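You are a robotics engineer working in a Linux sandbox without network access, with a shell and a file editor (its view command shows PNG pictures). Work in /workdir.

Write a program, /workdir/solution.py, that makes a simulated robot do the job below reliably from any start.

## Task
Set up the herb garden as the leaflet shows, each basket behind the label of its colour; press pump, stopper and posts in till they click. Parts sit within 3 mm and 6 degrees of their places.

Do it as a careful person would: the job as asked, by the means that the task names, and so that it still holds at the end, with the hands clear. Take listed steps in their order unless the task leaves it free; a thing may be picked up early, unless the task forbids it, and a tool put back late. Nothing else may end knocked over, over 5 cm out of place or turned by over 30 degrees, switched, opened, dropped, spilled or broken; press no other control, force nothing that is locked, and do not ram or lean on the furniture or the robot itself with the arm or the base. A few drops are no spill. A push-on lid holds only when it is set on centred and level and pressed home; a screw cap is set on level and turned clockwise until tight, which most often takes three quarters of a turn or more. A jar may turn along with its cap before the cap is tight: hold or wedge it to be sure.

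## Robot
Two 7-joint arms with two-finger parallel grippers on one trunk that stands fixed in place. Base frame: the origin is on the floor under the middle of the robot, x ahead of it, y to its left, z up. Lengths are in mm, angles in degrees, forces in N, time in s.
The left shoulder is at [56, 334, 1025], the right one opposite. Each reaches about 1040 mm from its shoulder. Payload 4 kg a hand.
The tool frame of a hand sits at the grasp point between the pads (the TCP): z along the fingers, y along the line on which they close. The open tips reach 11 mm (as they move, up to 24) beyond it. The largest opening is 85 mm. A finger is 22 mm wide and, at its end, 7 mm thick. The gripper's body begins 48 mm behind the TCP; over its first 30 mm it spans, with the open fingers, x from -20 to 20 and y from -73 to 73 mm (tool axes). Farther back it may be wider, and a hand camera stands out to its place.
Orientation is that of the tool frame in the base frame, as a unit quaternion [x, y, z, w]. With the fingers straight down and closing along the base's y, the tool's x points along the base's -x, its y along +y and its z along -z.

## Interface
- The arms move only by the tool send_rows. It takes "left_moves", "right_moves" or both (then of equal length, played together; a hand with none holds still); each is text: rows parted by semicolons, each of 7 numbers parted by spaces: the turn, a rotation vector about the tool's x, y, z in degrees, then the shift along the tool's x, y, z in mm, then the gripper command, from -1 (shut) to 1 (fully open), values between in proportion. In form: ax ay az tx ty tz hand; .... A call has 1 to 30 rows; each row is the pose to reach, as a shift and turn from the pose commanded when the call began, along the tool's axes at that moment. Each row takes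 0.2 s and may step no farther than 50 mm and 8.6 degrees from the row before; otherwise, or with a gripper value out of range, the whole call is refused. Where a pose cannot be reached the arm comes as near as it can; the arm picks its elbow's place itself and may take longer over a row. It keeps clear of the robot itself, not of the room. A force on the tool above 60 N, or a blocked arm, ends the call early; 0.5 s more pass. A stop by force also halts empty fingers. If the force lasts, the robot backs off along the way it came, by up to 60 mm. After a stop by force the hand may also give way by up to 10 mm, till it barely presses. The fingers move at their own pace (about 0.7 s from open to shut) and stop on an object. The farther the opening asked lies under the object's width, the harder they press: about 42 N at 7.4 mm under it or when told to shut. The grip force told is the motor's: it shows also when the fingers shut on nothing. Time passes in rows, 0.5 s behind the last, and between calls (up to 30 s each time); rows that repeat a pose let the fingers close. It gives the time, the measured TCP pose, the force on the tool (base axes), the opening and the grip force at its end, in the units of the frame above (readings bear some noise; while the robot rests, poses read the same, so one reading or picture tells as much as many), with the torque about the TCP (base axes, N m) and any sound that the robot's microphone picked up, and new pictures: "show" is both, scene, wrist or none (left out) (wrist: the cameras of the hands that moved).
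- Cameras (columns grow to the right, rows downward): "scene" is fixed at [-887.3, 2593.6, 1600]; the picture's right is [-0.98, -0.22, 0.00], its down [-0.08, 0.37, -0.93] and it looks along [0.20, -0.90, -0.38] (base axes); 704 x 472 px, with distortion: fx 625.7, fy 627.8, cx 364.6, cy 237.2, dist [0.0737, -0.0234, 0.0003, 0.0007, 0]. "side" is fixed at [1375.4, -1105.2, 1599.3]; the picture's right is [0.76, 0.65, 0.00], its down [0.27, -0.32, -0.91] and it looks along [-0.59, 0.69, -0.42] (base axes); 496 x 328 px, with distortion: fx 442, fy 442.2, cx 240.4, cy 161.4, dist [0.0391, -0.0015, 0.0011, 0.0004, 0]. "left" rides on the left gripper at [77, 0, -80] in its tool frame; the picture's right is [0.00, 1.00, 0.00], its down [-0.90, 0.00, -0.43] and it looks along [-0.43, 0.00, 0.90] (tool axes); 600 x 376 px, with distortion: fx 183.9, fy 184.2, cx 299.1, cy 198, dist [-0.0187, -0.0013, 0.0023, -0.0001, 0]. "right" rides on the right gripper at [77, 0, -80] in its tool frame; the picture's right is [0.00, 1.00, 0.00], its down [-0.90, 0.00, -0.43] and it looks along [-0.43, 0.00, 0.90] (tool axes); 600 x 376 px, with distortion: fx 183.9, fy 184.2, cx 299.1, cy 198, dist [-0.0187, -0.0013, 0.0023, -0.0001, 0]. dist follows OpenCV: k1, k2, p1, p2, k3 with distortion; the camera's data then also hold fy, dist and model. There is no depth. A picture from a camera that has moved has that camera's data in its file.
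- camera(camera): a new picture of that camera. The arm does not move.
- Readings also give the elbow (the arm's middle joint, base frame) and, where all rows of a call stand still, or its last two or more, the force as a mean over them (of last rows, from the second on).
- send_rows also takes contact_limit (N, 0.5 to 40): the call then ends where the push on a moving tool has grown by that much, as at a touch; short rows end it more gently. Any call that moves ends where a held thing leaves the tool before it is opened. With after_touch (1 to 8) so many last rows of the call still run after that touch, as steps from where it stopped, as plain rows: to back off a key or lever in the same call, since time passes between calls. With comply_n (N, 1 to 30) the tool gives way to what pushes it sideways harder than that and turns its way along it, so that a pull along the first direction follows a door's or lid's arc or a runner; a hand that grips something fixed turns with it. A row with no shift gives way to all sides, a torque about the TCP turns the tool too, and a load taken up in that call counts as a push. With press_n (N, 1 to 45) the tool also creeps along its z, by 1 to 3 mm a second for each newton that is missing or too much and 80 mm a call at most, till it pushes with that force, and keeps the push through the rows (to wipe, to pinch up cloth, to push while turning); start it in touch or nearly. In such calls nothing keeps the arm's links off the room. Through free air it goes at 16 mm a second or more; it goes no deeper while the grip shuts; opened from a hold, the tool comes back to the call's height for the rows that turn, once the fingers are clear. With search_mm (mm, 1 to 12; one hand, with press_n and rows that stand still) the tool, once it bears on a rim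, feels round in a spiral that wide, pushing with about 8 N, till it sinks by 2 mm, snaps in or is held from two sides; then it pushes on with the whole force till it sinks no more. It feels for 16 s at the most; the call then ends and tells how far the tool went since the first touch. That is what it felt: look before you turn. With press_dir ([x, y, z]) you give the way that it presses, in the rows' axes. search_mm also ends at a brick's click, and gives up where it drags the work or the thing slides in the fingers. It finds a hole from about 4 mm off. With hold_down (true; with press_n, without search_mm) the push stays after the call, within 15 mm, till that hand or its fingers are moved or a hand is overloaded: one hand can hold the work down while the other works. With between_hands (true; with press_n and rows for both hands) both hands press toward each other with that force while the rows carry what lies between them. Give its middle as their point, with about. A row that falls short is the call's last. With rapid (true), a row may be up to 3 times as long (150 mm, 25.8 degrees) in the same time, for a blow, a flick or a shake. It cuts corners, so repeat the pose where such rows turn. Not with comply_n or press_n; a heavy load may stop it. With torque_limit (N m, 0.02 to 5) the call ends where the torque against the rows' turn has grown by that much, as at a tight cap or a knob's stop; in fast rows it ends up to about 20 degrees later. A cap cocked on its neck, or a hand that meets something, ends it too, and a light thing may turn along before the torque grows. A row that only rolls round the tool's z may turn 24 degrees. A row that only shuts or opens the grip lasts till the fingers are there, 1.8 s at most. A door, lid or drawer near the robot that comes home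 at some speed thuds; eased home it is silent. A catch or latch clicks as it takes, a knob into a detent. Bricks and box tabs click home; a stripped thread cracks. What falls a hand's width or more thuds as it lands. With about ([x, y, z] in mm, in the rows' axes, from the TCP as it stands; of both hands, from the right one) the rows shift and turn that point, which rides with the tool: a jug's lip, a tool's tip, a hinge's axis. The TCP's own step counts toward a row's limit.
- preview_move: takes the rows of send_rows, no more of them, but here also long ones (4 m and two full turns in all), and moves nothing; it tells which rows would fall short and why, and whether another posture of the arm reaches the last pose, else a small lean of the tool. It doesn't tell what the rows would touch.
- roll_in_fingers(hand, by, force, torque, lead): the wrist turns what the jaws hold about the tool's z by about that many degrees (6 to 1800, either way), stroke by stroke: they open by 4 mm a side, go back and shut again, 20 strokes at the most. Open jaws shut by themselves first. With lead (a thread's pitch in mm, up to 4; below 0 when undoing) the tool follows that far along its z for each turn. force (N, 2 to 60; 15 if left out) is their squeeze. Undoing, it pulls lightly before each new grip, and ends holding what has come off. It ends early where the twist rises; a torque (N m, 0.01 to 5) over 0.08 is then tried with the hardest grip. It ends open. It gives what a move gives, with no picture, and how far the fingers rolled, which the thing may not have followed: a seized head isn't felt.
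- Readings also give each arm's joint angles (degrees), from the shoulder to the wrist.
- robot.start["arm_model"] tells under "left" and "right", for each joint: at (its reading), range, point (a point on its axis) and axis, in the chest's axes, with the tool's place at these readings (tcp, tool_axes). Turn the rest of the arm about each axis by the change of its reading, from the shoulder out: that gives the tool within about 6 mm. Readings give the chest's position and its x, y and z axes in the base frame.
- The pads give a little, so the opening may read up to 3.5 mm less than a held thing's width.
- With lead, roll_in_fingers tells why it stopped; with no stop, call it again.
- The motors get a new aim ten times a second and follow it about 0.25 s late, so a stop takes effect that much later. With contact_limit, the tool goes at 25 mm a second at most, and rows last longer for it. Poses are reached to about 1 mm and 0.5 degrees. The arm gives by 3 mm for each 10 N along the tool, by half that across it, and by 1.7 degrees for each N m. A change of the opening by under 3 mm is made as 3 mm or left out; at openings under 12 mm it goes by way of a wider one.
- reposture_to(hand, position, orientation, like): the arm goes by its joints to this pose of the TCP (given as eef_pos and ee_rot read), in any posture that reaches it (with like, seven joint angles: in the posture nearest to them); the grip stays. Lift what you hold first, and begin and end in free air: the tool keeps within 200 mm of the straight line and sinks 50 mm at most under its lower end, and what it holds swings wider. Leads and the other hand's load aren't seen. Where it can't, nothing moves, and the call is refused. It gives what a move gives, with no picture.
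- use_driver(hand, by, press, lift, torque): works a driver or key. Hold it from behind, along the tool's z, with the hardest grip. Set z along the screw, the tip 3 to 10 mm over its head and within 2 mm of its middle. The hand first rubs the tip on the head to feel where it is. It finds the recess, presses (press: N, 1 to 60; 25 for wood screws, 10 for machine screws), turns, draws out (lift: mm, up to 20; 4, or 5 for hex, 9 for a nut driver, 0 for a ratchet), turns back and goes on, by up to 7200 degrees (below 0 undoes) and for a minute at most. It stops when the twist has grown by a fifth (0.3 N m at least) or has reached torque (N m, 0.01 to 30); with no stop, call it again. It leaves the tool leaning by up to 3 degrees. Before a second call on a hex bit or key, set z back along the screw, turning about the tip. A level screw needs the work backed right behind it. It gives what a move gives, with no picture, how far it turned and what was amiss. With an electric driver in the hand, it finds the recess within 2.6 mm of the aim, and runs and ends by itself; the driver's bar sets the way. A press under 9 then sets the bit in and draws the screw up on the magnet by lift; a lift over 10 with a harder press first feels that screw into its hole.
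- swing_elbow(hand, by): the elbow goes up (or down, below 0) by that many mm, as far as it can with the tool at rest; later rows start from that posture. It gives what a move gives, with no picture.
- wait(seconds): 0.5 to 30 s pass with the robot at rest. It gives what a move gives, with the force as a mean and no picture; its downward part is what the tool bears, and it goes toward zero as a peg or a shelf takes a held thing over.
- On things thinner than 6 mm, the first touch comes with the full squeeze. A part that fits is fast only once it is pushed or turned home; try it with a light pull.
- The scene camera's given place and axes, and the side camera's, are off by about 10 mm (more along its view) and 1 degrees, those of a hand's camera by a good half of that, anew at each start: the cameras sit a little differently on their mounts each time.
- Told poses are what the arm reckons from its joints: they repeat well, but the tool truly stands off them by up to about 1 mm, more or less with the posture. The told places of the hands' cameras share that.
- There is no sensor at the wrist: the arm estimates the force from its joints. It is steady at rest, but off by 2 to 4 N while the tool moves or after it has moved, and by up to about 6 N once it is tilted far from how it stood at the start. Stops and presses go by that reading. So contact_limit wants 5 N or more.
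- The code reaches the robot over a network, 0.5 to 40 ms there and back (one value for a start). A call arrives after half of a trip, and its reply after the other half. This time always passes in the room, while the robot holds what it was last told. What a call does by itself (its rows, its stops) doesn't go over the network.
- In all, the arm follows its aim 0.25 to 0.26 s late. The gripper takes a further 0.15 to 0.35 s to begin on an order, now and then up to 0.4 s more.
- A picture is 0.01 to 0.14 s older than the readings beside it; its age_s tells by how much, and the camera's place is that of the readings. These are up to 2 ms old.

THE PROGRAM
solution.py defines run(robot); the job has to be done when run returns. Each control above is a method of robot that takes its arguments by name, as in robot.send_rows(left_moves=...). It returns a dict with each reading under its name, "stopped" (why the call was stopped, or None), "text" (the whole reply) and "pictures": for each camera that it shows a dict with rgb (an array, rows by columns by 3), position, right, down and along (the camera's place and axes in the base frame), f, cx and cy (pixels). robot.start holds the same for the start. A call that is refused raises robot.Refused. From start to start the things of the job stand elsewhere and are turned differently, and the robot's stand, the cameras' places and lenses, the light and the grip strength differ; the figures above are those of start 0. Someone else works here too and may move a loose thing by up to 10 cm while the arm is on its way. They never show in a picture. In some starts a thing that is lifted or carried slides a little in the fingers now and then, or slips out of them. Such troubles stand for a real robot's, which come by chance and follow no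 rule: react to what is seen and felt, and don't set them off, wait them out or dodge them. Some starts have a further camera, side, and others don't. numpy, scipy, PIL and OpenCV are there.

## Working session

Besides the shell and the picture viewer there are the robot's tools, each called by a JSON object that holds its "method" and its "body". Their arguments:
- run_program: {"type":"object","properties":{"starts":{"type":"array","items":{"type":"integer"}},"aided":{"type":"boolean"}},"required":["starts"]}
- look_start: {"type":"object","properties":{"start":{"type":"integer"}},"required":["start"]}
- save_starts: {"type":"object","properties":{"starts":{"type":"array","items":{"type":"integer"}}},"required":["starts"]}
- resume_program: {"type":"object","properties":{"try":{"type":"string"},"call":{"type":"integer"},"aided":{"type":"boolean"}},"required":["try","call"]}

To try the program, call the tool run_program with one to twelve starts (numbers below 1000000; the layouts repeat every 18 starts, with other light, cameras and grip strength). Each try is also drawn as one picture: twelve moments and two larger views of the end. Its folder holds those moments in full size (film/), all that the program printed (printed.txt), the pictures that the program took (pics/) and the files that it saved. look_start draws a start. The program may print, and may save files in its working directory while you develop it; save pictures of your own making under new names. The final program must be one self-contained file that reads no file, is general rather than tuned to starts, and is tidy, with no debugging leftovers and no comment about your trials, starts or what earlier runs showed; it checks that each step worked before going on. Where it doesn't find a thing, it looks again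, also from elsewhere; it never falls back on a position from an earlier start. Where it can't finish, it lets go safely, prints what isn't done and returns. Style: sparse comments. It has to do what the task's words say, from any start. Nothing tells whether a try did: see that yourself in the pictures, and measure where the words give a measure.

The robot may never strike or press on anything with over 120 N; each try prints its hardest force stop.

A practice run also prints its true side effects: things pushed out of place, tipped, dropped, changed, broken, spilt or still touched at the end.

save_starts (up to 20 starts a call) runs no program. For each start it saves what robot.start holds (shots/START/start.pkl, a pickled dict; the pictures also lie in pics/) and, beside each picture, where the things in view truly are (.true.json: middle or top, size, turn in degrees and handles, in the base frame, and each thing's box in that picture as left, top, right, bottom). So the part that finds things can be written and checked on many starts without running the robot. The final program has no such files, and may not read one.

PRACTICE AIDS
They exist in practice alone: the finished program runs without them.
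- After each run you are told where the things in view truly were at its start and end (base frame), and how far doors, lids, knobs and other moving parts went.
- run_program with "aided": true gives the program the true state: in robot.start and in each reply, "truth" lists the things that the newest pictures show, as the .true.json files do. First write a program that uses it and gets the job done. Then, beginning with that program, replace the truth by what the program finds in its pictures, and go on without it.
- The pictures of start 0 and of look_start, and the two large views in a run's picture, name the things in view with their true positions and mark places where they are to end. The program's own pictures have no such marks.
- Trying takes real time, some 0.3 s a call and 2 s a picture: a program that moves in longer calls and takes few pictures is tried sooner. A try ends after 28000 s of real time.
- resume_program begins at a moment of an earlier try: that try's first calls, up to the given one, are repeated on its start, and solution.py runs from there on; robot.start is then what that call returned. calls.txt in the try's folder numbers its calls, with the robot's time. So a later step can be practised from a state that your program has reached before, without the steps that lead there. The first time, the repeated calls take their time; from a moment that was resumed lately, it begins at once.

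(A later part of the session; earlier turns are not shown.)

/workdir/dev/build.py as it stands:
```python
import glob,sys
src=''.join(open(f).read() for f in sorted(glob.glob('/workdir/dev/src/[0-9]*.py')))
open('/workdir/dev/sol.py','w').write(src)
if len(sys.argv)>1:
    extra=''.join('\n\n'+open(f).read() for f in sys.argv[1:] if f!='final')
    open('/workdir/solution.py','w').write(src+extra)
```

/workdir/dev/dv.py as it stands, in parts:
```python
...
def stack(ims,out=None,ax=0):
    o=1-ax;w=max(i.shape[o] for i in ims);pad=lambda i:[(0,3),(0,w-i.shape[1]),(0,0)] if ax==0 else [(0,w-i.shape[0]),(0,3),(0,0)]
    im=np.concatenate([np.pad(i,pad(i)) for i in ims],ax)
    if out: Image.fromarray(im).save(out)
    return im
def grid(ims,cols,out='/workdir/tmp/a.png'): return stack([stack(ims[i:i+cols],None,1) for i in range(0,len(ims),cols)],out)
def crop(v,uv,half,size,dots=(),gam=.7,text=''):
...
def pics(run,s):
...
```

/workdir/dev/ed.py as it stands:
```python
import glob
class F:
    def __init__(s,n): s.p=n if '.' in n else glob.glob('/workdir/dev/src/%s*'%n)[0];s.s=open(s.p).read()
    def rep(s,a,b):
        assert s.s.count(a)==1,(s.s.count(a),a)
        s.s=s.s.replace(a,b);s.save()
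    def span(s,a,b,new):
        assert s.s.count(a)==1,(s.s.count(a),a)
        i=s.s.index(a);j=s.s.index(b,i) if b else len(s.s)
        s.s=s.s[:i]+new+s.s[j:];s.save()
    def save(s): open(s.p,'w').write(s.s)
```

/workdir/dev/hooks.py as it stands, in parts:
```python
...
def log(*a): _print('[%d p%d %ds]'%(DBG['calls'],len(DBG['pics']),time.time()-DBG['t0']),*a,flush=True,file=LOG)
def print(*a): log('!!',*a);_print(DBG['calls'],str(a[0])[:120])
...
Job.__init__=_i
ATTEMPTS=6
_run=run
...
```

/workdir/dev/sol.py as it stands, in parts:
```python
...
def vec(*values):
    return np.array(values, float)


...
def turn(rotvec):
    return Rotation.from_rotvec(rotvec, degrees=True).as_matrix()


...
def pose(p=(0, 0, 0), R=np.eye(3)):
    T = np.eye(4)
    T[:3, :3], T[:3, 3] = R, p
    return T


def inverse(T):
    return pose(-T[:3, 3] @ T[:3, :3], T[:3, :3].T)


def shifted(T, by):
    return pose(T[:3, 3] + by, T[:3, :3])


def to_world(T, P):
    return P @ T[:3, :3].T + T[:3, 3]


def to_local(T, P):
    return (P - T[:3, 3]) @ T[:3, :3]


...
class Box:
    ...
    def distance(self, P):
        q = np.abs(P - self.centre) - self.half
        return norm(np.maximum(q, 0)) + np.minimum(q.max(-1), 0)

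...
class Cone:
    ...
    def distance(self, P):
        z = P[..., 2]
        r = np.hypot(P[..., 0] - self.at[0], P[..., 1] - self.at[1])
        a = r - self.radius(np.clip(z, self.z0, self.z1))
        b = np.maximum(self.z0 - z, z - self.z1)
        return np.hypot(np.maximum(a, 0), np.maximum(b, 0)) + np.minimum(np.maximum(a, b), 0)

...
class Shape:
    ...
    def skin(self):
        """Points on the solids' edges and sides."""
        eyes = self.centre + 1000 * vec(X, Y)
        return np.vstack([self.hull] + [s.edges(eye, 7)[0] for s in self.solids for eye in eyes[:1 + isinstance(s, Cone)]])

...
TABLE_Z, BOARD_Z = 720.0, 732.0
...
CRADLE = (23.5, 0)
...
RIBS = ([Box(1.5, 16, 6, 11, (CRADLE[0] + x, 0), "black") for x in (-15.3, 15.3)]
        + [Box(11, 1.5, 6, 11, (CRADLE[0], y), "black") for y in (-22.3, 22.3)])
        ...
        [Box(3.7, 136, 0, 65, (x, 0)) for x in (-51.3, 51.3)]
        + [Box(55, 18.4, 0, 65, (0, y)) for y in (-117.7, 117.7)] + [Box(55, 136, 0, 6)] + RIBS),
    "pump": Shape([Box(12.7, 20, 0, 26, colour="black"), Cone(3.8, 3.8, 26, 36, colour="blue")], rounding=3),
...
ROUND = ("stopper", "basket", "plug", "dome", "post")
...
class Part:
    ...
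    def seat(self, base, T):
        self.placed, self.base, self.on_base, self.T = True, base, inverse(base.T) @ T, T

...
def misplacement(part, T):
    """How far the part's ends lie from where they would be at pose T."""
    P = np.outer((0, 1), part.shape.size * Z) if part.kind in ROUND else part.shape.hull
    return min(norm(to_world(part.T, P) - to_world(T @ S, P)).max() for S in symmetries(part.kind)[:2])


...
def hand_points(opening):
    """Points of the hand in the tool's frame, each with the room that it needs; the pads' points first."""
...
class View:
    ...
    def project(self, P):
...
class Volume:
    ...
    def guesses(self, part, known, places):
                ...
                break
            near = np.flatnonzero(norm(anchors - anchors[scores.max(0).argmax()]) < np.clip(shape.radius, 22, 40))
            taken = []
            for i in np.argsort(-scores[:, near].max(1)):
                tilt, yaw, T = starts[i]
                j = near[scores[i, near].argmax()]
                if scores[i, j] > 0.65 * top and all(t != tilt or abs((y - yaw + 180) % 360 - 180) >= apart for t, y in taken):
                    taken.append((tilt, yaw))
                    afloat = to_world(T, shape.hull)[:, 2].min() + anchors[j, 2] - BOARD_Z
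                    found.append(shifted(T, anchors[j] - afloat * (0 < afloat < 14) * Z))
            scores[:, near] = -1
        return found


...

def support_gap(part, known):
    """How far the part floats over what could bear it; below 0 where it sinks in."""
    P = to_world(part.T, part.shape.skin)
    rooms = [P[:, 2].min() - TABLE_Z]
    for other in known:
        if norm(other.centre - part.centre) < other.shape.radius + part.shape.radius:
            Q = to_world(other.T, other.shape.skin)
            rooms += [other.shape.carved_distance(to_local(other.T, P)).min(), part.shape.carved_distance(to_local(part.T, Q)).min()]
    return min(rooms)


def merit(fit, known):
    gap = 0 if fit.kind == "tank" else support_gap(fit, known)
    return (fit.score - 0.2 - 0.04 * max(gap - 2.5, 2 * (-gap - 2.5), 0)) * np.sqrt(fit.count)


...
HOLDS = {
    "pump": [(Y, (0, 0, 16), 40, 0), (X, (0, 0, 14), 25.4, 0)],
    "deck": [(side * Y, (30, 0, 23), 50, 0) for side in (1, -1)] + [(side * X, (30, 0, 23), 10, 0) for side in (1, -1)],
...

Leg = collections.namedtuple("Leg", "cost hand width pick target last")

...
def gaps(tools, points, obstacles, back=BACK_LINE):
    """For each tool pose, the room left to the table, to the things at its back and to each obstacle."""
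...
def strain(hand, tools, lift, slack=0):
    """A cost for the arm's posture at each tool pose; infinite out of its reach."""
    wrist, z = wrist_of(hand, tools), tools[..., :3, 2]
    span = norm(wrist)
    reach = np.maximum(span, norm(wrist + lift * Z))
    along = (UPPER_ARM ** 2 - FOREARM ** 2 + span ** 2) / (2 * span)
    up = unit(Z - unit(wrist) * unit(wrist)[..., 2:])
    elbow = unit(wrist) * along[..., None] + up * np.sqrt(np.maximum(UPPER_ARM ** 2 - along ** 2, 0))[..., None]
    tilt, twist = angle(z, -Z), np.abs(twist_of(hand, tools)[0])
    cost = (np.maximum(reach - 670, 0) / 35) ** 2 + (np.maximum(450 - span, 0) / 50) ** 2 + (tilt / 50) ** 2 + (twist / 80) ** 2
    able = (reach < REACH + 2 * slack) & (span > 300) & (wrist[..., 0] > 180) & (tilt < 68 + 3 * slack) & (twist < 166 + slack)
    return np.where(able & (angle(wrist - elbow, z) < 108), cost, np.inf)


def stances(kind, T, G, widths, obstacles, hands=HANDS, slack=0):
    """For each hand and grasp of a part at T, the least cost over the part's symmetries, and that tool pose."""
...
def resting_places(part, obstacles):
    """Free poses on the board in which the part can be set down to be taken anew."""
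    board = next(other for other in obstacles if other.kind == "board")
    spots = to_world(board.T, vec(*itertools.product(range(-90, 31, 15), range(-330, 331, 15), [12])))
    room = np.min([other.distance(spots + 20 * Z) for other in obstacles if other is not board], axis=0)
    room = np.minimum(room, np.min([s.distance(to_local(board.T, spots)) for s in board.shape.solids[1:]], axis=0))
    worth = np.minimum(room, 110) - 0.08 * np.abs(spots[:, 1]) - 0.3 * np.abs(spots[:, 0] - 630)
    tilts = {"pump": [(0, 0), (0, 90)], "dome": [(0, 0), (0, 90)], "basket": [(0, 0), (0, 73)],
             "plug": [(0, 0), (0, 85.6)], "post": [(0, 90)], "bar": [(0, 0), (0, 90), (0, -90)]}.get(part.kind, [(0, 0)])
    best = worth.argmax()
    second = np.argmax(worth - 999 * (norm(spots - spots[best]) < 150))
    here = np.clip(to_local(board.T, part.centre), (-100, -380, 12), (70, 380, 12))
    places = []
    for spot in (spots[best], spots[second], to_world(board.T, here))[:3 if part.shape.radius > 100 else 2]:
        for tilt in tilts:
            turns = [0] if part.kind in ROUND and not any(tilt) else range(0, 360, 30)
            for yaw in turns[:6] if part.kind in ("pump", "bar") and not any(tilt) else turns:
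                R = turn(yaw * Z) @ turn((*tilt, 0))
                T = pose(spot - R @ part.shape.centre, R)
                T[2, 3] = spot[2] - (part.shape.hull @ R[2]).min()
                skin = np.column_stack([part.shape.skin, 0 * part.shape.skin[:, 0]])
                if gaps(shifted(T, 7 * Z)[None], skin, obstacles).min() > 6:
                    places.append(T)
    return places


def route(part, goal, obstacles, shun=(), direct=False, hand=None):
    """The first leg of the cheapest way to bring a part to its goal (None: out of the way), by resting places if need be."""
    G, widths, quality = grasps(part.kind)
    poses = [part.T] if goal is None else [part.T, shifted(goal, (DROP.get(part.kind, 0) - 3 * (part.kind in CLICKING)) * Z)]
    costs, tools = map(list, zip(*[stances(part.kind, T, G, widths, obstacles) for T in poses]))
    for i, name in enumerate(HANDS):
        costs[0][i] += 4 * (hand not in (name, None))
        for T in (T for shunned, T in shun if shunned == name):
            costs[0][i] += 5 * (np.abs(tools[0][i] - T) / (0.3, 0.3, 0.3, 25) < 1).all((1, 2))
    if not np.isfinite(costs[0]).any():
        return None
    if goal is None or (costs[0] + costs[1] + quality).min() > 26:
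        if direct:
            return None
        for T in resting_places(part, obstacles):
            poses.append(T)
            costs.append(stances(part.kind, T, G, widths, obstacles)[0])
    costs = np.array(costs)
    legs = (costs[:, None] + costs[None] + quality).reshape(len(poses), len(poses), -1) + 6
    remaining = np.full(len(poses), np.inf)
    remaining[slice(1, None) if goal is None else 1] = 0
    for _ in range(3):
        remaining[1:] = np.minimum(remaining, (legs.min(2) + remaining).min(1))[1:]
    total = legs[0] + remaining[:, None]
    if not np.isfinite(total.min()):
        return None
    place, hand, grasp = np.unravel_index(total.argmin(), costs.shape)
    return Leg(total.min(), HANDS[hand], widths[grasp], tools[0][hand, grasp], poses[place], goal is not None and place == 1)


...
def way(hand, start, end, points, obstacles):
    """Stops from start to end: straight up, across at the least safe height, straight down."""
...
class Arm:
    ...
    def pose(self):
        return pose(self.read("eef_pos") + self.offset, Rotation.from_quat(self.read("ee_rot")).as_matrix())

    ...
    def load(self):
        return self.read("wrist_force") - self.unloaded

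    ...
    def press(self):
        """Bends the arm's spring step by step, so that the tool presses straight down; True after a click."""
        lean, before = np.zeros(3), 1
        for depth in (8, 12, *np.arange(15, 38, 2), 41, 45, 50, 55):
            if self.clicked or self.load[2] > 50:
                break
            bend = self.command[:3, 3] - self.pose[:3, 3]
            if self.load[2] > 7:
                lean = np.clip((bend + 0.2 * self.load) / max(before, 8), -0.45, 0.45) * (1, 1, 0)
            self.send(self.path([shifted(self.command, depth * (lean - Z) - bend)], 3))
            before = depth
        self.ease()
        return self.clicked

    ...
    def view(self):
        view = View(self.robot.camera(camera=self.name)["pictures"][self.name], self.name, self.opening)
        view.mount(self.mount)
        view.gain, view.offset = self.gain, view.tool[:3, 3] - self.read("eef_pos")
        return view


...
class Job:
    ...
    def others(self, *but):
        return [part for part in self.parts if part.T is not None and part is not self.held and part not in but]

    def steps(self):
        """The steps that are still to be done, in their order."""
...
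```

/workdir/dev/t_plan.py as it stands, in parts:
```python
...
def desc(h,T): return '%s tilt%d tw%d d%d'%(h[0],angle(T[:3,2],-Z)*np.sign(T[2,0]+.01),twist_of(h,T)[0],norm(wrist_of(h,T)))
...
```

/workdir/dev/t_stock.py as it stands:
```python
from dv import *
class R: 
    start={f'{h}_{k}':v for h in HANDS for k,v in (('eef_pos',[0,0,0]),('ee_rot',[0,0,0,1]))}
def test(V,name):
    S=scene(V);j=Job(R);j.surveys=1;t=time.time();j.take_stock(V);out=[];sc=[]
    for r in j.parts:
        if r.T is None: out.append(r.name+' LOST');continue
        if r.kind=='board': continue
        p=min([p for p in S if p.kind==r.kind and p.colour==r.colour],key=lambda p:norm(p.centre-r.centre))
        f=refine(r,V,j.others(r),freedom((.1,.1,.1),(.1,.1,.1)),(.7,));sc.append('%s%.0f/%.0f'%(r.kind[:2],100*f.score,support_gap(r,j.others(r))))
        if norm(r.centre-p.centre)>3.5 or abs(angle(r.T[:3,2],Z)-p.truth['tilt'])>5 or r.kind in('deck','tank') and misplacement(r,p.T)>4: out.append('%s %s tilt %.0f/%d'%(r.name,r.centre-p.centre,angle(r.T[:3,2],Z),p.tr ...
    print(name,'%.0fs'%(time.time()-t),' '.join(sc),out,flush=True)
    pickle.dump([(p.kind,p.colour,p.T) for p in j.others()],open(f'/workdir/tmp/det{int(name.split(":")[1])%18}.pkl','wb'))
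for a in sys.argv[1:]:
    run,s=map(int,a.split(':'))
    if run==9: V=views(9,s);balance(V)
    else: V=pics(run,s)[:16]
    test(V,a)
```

```bash
cd /workdir; grep -v "reposture\|bear\|grip " runs/029_start35/log.txt | cut -c1-190 | awk 'NR<=22'; echo ...; grep -v "reposture\|bear\|grip " runs/029_start35/log.txt | cut -c1-220 | tail -32
```

```text
[56 p16 150s] stock [] [] steps left 15 {'left': (array([ 2.5,  3.6, -9.8, -0.8,  0.4, -0.2]), array([0.9, 0.9, 0.8])), 'right': (array([ 3.8, -3.4, -6.7,  0.4,  0.3, -0.2]), array([0.9, 0.8
[64 p18 188s] INSPECT pump left [596.9 239.3 744.3] err[-1.1  1.3 -0.7] tilt 90/90 yaw -46.8/133 pump 0.74/165
[69 p19 201s]    down left 0.0 xy [0.6 0.7] load [ 1.1  0.7 -0.5] w 60.5 
[72 p20 205s]   picked c27 tilt-30 tw41 d659 STAGE w 40.0/40.0 f 31.3 [ -9  69 -20  54  -2  81 -44] pump 0.64/119 TRUE[ 0.3  1.1 -0.9] tilt 90/90
[74 p20 215s]    stop stopped in row 24 (left hand): the held thing left the tool; the commanded pose is now the measured one heard None
[74 p20 215s] !! pump: it has left the fingers
[90 p24 230s]    preview fall short: row 2, 3, 4, 5, 6, 7, 8 (row 2: joint 7 at its end (1 is at the shoulder); short by 10.0 mm and 2.0 degrees; another posture of the arm reaches the last 
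[130 p36 289s] stock [] [] steps left 15 
[136 p38 305s] INSPECT pump right [549.8   7.8 744.3] err[-0.2  0.8 -0.7] tilt 90/90 yaw 71.3/71 pump 0.70/173
[141 p39 314s]    down left -0.1 xy [-0.4  0.1] load [-0.4 -0.9 -0.2] w 60.5 
[144 p40 319s]   picked c21 tilt60 tw-80 d500 last w 40.0/40.0 f 32.1 [ 98  85  64  98 -14  20 -84] pump 0.73/107 TRUE[ 1.   2.  -0.3] tilt 90/90
[148 p41 336s]   inhand [-0.2 -0.  -0.2] [-0.1  1.1  0.1] pump 0.69/120 TRUE[-0.2 -2.6 -1.6] tilt 1/0
[148 p41 336s]   over tilt-31 tw146 d659 [ 27  62 -17  52  42  48 124] tank 0.51/443 err[-0.5  1.8 -0.5] tilt 0/0 yaw -89.8/-90
[150 p41 342s]    down left 4.9 xy [ 0.7 -0.2] load [-2.8 -0.8  5.4] w 40.0 
[159 p41 361s]    stop None heard snap
[160 p41 366s]    stop None heard pop
[160 p41 366s]    eased False [-0.2  1.7  1.8] [761.8  36.4 766.8]
[164 p42 372s]   inhand [-0.2  0.1 -0.1] [ 0.   1.4 -0.1] pump 0.69/115 TRUE[-0.1 -2.1 -0.7] tilt 1/0
[164 p42 372s]   over tilt-32 tw145 d654 [ 28  62 -16  53  43  46 122] tank 0.54/440 err[-0.9  1.7 -0. ] tilt 0/0 yaw -89.8/-90
[167 p42 380s]    down left 4.6 xy [ 0.8 -0. ] load [-0.7 -0.9  6.3] w 40.0 
[179 p42 407s]    stop stopped in row 1 (right hand): the arm was blocked (hand on something outside); the commanded pose is now the measured one heard None
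[180 p42 418s]    stop stopped in row 13 (right hand): the arm was blocked (hand on something outside); the commanded pose is now the measured one heard None
...
[458 p95 977s]   inhand [ 0.1 -0.1  0.1] [-0.   0.2 -0. ] plug 0.52/32 TRUE[ 0.9  2.3 -0.3] tilt 1/1
[458 p95 977s]   over tilt29 tw-11 d598 [ 35  48  18  71 -14  34  -1] tank 0.65/98 deck 0.61/280 basket 0.70/62 err[-0.7  1.4 -0.6] tilt 0/0
[460 p95 983s]    down left 0.6 xy [-0.2  0.3] load [-0.2 -0.6  2.2] w 22.7 
[469 p97 998s]   CONFIRM plug True [-0.6 -0.3  0.7] mis 1.3 plug 0.44/70 err[-0.9  1.4  0.1] tilt 1/0
[477 p99 1017s] INSPECT dome left [ 555.3 -145.1  746.5] err[-0.7  0.9 -0.5] tilt 0/0 dome 0.56/182
[482 p100 1027s]    down left -0.6 xy [-0.3 -1. ] load [0.5 0.2 1. ] w 65.1 
[489 p101 1041s]   picked c11 tilt9 tw-1 d636 last w 44.3/44.6 f 2.7 [ 33  63 -25  61  28  50 -15] dome 0.64/142 TRUE[ 1.9 -0.1 -0.6] tilt 0/0
[492 p102 1050s]   inhand [-0.5 -0.1 -0.4] [0.  0.2 0. ] dome 0.61/182 TRUE[1.3 0.1 0.1] tilt 0/1
[492 p102 1050s]   over tilt9 tw-11 d676 [  9  61 -26  47  22  66   2] tank 0.76/107 deck 0.64/248 basket 0.71/55 err[-1.1  1.  -0.4] tilt 0/0
[494 p102 1055s]    down left 1.2 xy [-0.2 -0. ] load [-1.8  1.5  3.1] w 44.8 
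[503 p104 1067s]   CONFIRM dome True [ 0.8 -0.1  0.6] mis 1.0 dome 0.83/190 err[-0.6  0.7 -0.3] tilt 0/0
[511 p106 1082s] INSPECT dome right [ 625.4 -227.7  746.5] err[-0.6  1.3 -0.5] tilt 0/0 dome 0.61/182
[516 p107 1090s]    down left -0.6 xy [-0.3 -0.1] load [ 1.1 -1.6 -0.8] w 64.8 
[523 p108 1103s]   picked c13 tilt19 tw5 d468 last w 44.0/44.6 f 2.6 [ 11  45   4 104 -23  12  28] dome 0.74/104 TRUE[-0.1  1.9 -0.4] tilt 0/0
[526 p109 1113s]   inhand [ 0.1 -0.   0. ] [0.  0.2 0. ] dome 0.83/194 TRUE[-0.3  1.8 -1. ] tilt 1/0
[526 p109 1113s]   over tilt19 tw19 d678 [ 28  59   6  47 -14  56  26] tank 0.69/61 deck 0.68/235 basket 0.44/17 err[-0.1  2.  -0.8] tilt 0/0
[529 p109 1119s]    down left 1.2 xy [0.1 0.2] load [ 0.5 -0.7  2.3] w 44.3 
[538 p111 1131s]   CONFIRM dome True [-0.8 -0.3  0.4] mis 1.2 dome 0.88/191 err[-1.6  2.2 -0.7] tilt 1/0
[544 p113 1165s] INSPECT dome right [ 624.  -459.3  733.9] err[-1.   1.7 -1.1] tilt 180/180 dome 0.62/224
[549 p114 1196s]    down left -0.2 xy [-0.3  0.5] load [-0.4  0.4 -0.2] w 65.1 
[568 p115 1222s]   picked c29 tilt-30 tw-50 d671 STAGE w 44.0/44.6 f 3.2 [-20  70  15  50 -36  86 -36] dome 0.49/163 TRUE[ 2.   0.5 -2.3] tilt 180/180
[572 p116 1238s]   inhand [-0.2  0.  -0.2] [-0.1 -0.3  0. ] dome 0.43/129 TRUE[ 1.1  1.9 -2.3] tilt 89/90
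[572 p116 1238s]   over tilt60 tw21 d594 [ 13  82 -57  74 -26 -18  88]
[574 p116 1242s]    down left 0.7 xy [-0.6 -0.3] load [ 1.4 -1.3 -0.4] w 44.0 
[585 p118 1260s] !! dome: the dome is not where it was
[638 p134 1323s] stock [] [] steps left 4 
[644 p136 1367s] INSPECT dome right [668.3 304.4 734.4] err[ -0.7   1.4 -12.6] tilt 0/180 dome 0.48/160
[644 p136 1367s] !! dome: the dome cannot be taken
[697 p152 1425s] stock [] ['OFF dome [668.6 302.8 733.3] 14'] steps left 4 
[697 p152 1427s] !! dome: no dome can be reached
[699 p152 1435s] !! Not done: dome, post, post, bar
[699 p152 1435s] end cpu 165
```

```bash
cd /workdir/dev; cat > t_a.py <<'E'
from dv import *
V=pics(29,35)
for i in (115,116,117,134,135):
    v=V[i];print(i,v.tag,v.call,[(t['centre'],t['tilt']) for t in v.truth if 'dome' in t['name']],[(p.centre,p.T[:3,2]) for p in v.parts+[v.held] if p and p.kind=='dome'][-1])
c=vec(669,303,747)
grid([V[115].rgb,V[116].rgb]+[stack([crop(V[i],V[i].project(c),40,300) for i in ii],None,1) for ii in ((117,134),(135,119))],2)
E
python t_a.py
```

```text
115 aim_over 572 [([738.0, 100.0, 819.0], 0), ([738.0, 34.0, 819.0], 0), ([653.0, 275.0, 781.0], 89)] (array([652.06, 277.24, 778.88]), array([0.5 , 0.87, 0.  ]))
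116 look 582 [([738.0, 100.0, 819.0], 0), ([738.0, 34.0, 819.0], 0), ([669.0, 303.0, 747.0], 180)] (array([737.17, 101.87, 817.51]), array([0., 0., 1.]))
117 look 585 [([738.0, 100.0, 819.0], 0), ([738.0, 34.0, 819.0], 0), ([669.0, 303.0, 747.0], 180)] (array([737.17, 101.87, 817.51]), array([0., 0., 1.]))
134 look 641 [([738.0, 100.0, 819.0], 0), ([738.0, 34.0, 819.0], 0), ([669.0, 303.0, 747.0], 180)] (array([737.2 , 101.41, 818.36]), array([0., 0., 1.]))
135 look 644 [([738.0, 100.0, 819.0], 0), ([738.0, 34.0, 819.0], 0), ([669.0, 303.0, 747.0], 180)] (array([737.2 , 101.41, 818.36]), array([0., 0., 1.]))
```

View /workdir/tmp/a.png

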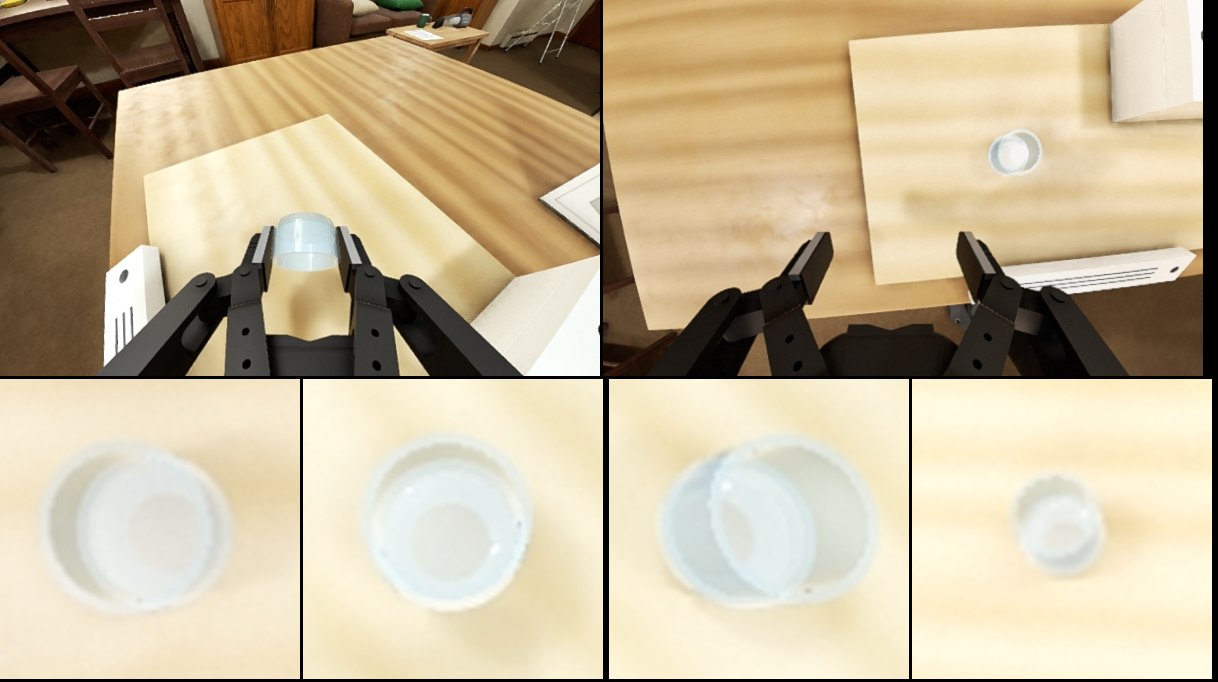

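```bash
cd /workdir/dev
cat > e.py <<'E'
from ed import F
f=F('20')
f.rep("[Box(55, 136, 0, 6)] + RIBS),","[Box(55, 136, 0, 6), Box(26, 30, 6, 11, CRADLE)]),")
f=F('55')
f.rep('''                    afloat = to_world(T, shape.hull)[:, 2].min() + anchors[j, 2] - BOARD_Z
                    found.append(shifted(T, anchors[j] - afloat * (0 < afloat < 14) * Z))''','''                    found.append(grounded(shape, shifted(T, anchors[j]), known))''')
f.rep('''def support_gap(part, known):''','''def grounded(shape, T, known):
    """The pose set down on the board or the table, if it is near that."""
    P = to_world(T, shape.skin)
    over = np.all([other.distance(P * (1, 1, 0) + (BOARD_Z - 1) * Z) < 0 for other in known if other.kind == "board"], axis=0)
    height = (P[:, 2] - np.where(over, BOARD_Z, TABLE_Z)).min()
    return shifted(T, -height * (abs(height) < 14) * Z)


def support_gap(part, known):''')
f.rep("2 * (-gap - 2.5), 0)","3 * (-gap - 2.5), 0)")
f=F('60')
f.rep('''    "pump": [(Y, (0, 0, 16), 40, 0), (X, (0, 0, 14), 25.4, 0)],''','''    "pump": [(axis, (0, 0, z), width, z / 2 - 8) for axis, width in ((Y, 40), (X, 25.4)) for z in (16, 19.5)],''')
f.rep("(tilt < 68 + 3 * slack)","(tilt < 103 + slack)")
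f.span('''    tilts = {"pump"''','''    best = worth''','')
f.rep('''Leg = collections''','''# The tilts at which a part can be let go. The dome is too top-heavy to lie; from a slant it falls on its rim.
RESTING_TILTS = {"pump": (0, 90), "dome": (0, 30), "basket": (0, 73), "plug": (0, 85.6), "post": (90,),
                 "stopper": (0, 117), "bar": (0, 90, -90), "deck": (0,)}

Leg = collections''')
f.span('''    places = []
    for spot in''','''def route''','''    places = []
    for spot, tilt in itertools.product((spots[best], spots[second], to_world(board.T, here))[:2 + (part.shape.radius > 100)],
                                        RESTING_TILTS[part.kind]):
        for yaw in range(0, 360, 30)[:12 if tilt or part.kind == "deck" else 1 if part.kind in ROUND else 6]:
            R = turn(yaw * Z) @ turn(tilt * Y)
            places.append(pose(spot - R @ part.shape.centre, R))
            places[-1][2, 3] = spot[2] - (part.shape.hull @ R[2]).min()
    if part.kind == "dome":
        # Upside down on a plug, it is high enough for the hand to turn it over.
        places += [other.T @ pose((other.shape.size + part.shape.size) * Z, turn(180 * X))
                   for other in obstacles if other.kind == "plug" and other.placed]
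    rooms = gaps(np.array([shifted(T, 7 * Z) for T in places]), np.pad(part.shape.skin, ((0, 0), (0, 1))), obstacles).min(0)
    return [T for T, room in zip(places, rooms) if room > 6]


''')
f=F('70')
f.rep("41, 45, 50, 55):","42, 48):")
E
python e.py; cat > t_a.py <<'E'
from dv import *
from t_plan import desc
V=pics(29,35)
S=V[110].parts
goalb=[p for p in S if p.colour=='yellow'][0];goal=goalb.T@pose(39*Z)
for p in S: p.placed=p.kind in('plug','basket','deck','pump','stopper')
dome=[p for p in S if p.kind=='dome'][-1];dome=min([p for p in S if p.kind=='dome'],key=lambda p:p.T[2,2]);print(dome.centre,dome.T[:3,2])
ob=[p for p in S if p is not dome]
for n in range(4):
    t=time.time();L=route(dome,goal,ob)
    if not L: print('none');break
    G=inverse(dome.T)@L.pick;cs,tl=stances('dome',L.target,G[None],vec(L.width),ob,[L.hand])
    pts=np.vstack([hand_points(round(L.width)),np.c_[to_local(G,dome.shape.skin),0*dome.shape.skin[:,0]]])
    w=way(L.hand,L.pick,tl[0,0],pts,ob)
    print('%.0f'%L.cost,desc(L.hand,L.pick),'>',desc(L.hand,tl[0,0]),L.target[:3,3],L.target[:3,2],'grasp',G[:3,3],w and max(T[2,3] for T in w),'%.0fs'%(time.time()-t),gaps(np.array([L.pick,tl[0,0]]),hand_points(54),ob).min(0))
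    dome.T=L.target
    if L.last: break
    if dome.T[2,2]>0: dome.T=pose((*dome.T[:2,3],732))
E
python t_a.py
```

```text
[ 624.27 -458.07  737.12] [ 0.  0. -1.]
40 r tilt20 tw-3 d471 > r tilt19 tw24 d655 [737.22 -27.97 844.79] [-0. -0. -1.] grasp [ 4.64  1.24 -0.2 ] 912.3215839018432 31s [ 9.15 13.16]
31 l tilt-79 tw-97 d675 > l tilt69 tw58 d448 [569.28 -23.4  742.92] [0.5  0.   0.87] grasp [-9.    5.2  11.17] 857.7856126892452 31s [8.31 8.09]
12 r tilt19 tw-1 d488 > r tilt19 tw24 d653 [737.66 -27.84 803.19] [0. 0. 1.] grasp [-5.05 -2.92 29.02] 881.0233594536203 2s [6.   7.95]
```

```bash
cd /workdir/dev; cat > mkres.py <<'E'
# python mkres.py run start call -> res.py (state of the job at the first picture at/after that call); build with hooks.py res.py
import sys,pickle,numpy as np
run,s,call=map(int,sys.argv[1:4])
C=pickle.load(open(f'/workdir/runs/{run:03d}_start{s}/pics.pkl','rb'));last={c['hand']:c for c in C}
c=[c for c in C if c['call']>call][0]
state=[(k,col,np.round(T,5).tolist()) for k,col,T in c['parts']]
cal={h:(last[h]['mount'].round(4).tolist(),last[h]['gain'].round(4).tolist()) for h in last}
open('/workdir/dev/res.py','w').write(f'''
STATE={state!r}
CAL={cal!r}
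_w=Job.work
def work(j):
    for h,a in j.arms.items():
        a.mount,a.gain=map(np.array,CAL[h]);a.offset=a.view().offset;a.command=a.pose
    for k,c,T in STATE:
        p=next(p for p in j.parts if (p.kind,p.colour)==(k,c) and p.T is None);p.T=np.array(T)
    for s in j.steps():
        for p in j.others():
            if (p.kind,p.colour)==s[:2] and not p.placed and (s.base.placed or s.base is j.tank) and misplacement(p,s.base.T@s.seat)<4: p.seat(s.base,p.T);break
    j.surveys=1;sv=j.survey
    def first(): j.survey=sv
    j.survey=first
    {sys.argv[4] if len(sys.argv)>4 else 'pass'}
    _w(j)
Job.work=work
''')
E
python mkres.py 29 35 538; sed -i 's/^ATTEMPTS=6/ATTEMPTS=9/' hooks.py; python build.py hooks.py res.py
```

```text
(no output)
```

{"method": "resume_program", "body": {"try": "runs/029_start35", "call": 538, "aided": true}}

```text
start 35: the program ran to its end; ended at 1053 s after 236 calls; force stops 2, the hardest at 82 N; side effects: none; picture: runs/030_start35/film.png
truly, at the start (base frame, mm): grow deck middle [684.0, 394.0, 746.0], turned -35.0 degrees; basil basket middle [765.0, -225.0, 756.0], turned -90.0 degrees; peat plug middle [663.0, -111.0, 755.0], turned -150.0 degrees; clear dome middle [556.0, -146.0, 747.0], turned 108.0 degrees; thyme basket middle [787.0, -301.0, 756.0], turned -100.0 degrees; peat plug middle [852.0, -169.0, 743.0], turned 160.0 degrees; clear dome middle [626.0, -229.0, 747.0], turned 65.0 degrees; dill basket middle [765.0, -153.0, 756.0], turned -90.0 degrees; peat plug middle [615.0, -297.0, 755.0], turned 42.0 degrees; clear dome middle [625.0, -461.0, 735.0], turned -176.0 degrees; light bar middle [520.0, 215.0, 736.0], turned -91.0 degrees; water pump middle [598.0, 238.0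, 745.0], turned 133.0 degrees; filler stopper middle [610.0, 151.0, 743.0], turned 96.0 degrees; lamp post middle [760.0, -363.0, 801.0], turned -90.0 degrees; lamp post middle [685.0, -363.0, 801.0], turned -90.0 degrees; garden board middle [670.0, 35.0, 735.0], turned -90.0 degrees
truly, at the end (base frame, mm): grow deck middle [752.0, 35.0, 804.0], turned -90.0 degrees; basil basket middle [738.0, 100.0, 789.0], turned -75.0 degrees; peat plug middle [739.0, 98.0, 793.0], turned -140.0 degrees; clear dome middle [738.0, 100.0, 819.0], turned 124.0 degrees; thyme basket middle [738.0, 35.0, 789.0], turned -24.0 degrees; peat plug middle [738.0, -29.0, 792.0], turned 160.0 degrees; clear dome middle [738.0, 34.0, 819.0], turned 94.0 degrees; dill basket middle [738.0, -28.0, 789.0], turned -90.0 degrees; peat plug middle [738.0, 34.0, 792.0], turned 74.0 degrees; clear dome middle [739.0, -28.0, 819.0], turned -165.0 degrees; light bar middle [752.0, 36.0, 908.0], turned -90.0 degrees; water pump middle [775.0, 35.0, 756.0], turned -90.0 degrees; filler stopper middle [781.0, -29.0, 807.0], turned 66.0 degrees; lamp post middle [752.0, 154.0, 848.0], turned -61.0 degrees; lamp post middle [751.0, -84.0, 848.0], turned -75.0 degrees
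236 The herb garden is set up.
```

```bash
cd /workdir; grep -v "bear\|grip " runs/030_start35/log.txt | cut -c1-200 | head -32; grep "passed its" runs/029_start35/log.txt | cut -c1-150
```

```text
[8 p4 931s] INSPECT dome right [ 623.7 -459.2  733.7] err[-1.3  1.8 -1.3] tilt 180/180 dome 0.62/220
[13 p5 993s]    down left -0.1 xy [0.9 0.1] load [ 1.1 -1.6  0.3] w 65.1 
[16 p6 997s]   picked c41 tilt20 tw-3 d470 STAGE w 44.3/44.6 f 2.8 [ -6  47   9 103 -28  11  23] dome 0.68/119 TRUE[ 2.8  2.1 -1.7] tilt 179/180
[19 p7 1005s]   inhand [ 1.  -0.1  0.7] [-0.   0.1 -0. ] dome 0.64/142 TRUE[ 1.2  1.4 -1.9] tilt 179/180
[19 p7 1005s]   over tilt19 tw24 d656 [ 22  55   3  54 -13  53  31]
[21 p7 1009s]    down left 0.3 xy [ 0.8 -0.6] load [0.  0.5 1.5] w 44.3 
[32 p9 1084s] INSPECT dome left [738.8 -27.7 828.8] err[-0.2  1.3 -2.2] tilt 180/180 dome 0.49/226
[38 p10 1150s]    down left -0.3 xy [-0.1  0.4] load [ 0.3 -0.7 -0.2] w 65.1 
[45 p11 1168s]   picked c31 tilt-80 tw-98 d675 STAGE w 44.0/44.6 f 3.1 [55 81 10 49 78 72 52] dome 0.25/104 TRUE[-2.7 -1.4 -0.7] tilt 180/180
[49 p12 1182s]   inhand [-2.2  0.  -1.7] [ 0.  -0.5 -0. ] dome 0.43/132 TRUE[-2.5  1.1 -0.5] tilt 30/30
[49 p12 1182s]   over tilt70 tw58 d449 [  60   65    2  109  119   66 -175]
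[51 p12 1186s]    down left 2.3 xy [0.5 0.4] load [-2.3  1.5  4.4] w 44.3 
[63 p14 1210s] INSPECT dome right [568.  -20.8 746.6] err[-0.   1.2 -0.4] tilt 23/0 dome 0.52/174
[68 p15 1219s]    down left 0.2 xy [0.1 0.1] load [-0.2  1.2 -0.5] w 65.1 
[79 p16 1241s]   picked c12 tilt-2 tw-30 d609 last w 44.3/44.6 f 3.3 [ 41  58  23  71 -26  58 -14] dome 0.43/142 TRUE[-0.5  1.6 -1. ] tilt 0/23
[82 p17 1249s]   inhand [-0.1 -0.2 -0.1] [ 0.  -0.2  0. ] dome 0.36/197 TRUE[-1.3  1.9 -1.8] tilt 23/0
[82 p17 1249s]   over tilt19 tw24 d652 [ 24  55  10  56 -22  53  36] tank 0.68/71 deck 0.64/220 basket 0.11/14 err[-1.4  1.3 -1. ] tilt 0/0
[84 p17 1254s]    down left 1.0 xy [-0.   0.5] load [ 0.  -0.8  2.1] w 44.3 
[93 p19 1265s]   CONFIRM dome True [-0.4  1.4  0.4] mis 1.5 dome 0.87/190 err[-1.5  2.1 -1.2] tilt 0/0
[99 p21 1276s] INSPECT post right [ 759.6 -360.8  800.7] err[-0.4  2.2 -0.3] tilt 0/0 post 0.66/306
[104 p22 1284s]    down left -0.6 xy [0.3 0.1] load [-0.1 -1.1 -0.6] w 34.8 
[107 p23 1291s]   picked c9 tilt40 tw3 d500 last w 14.9/15.0 f 29.4 [ -7  45  -5  96 -40  -1  44] post 0.40/65 TRUE[ 0.8  2.3 -0.4] tilt 1/0
[111 p24 1303s]   inhand [-0.1 -0.1 -0.1] [-0.1  0.1 -0.1] post 0.64/58 TRUE[ 0.7  2.2 -0.7] tilt 1/1
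[111 p24 1303s]   over tilt39 tw-7 d654 [ 47  56  26  56 -29  33  10] tank 0.64/50 err[-0.9  1.7 -0.2] tilt 0/0 yaw -90.2/-90
[113 p24 1308s]    down left 4.6 xy [ 0.9 -0.1] load [-0.5  0.   4.4] w 14.9 
[116 p24 1320s]    stop None heard snap
[117 p24 1324s]    eased True [-0.1 -0.1 -0.2] [745.6 150.7 891.8]
[126 p26 1338s] INSPECT post right [ 684.4 -361.1  801.7] err[-0.6  1.9  0.7] tilt 0/0 post 0.63/303
[131 p27 1345s]    down left 0.2 xy [-0.1 -0.1] load [0.  0.2 0. ] w 35.1 
[134 p28 1352s]   picked c8 tilt20 tw3 d531 last w 14.9/15.0 f 33.5 [ 13  43  27  90 -36  35  32] post 0.58/113 TRUE[0.8 1.8 0.4] tilt 1/0
[137 p29 1359s]   inhand [ 0.2 -0.   0.1] [-0.3  0.1 -0.1] post 0.61/115 TRUE[0.5 2.1 0.6] tilt 1/0
[137 p29 1360s]   over tilt19 tw-5 d650 [ 34  51  31  56 -27  58   8] tank 0.68/71 err[-1.2  1.4 -0. ] tilt 0/0 yaw -90.2/-90
[183 p42 450s]    stop stopped in row 16 (right hand): the force on the tool passed its limit at 82 N (the readings are from after the stop); the comm
[183 p42 450s]    bear [-0.3 -0.8  3.8] [757.6  35.8 767.1] [0. 0. 0.] [ 8. 15. -1.] : the force on the tool passed its limit
[184 p42 462s]    stop stopped in row 18 (right hand): the force on the tool passed its limit at 60 N (the readings are from after the stop); the comm
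[184 p42 463s]    bear [0.1 0.2 3.7] [756.5  35.2 767. ] [0. 0. 0.] [-4. 20. -8.] : the force on the tool passed its limit
```

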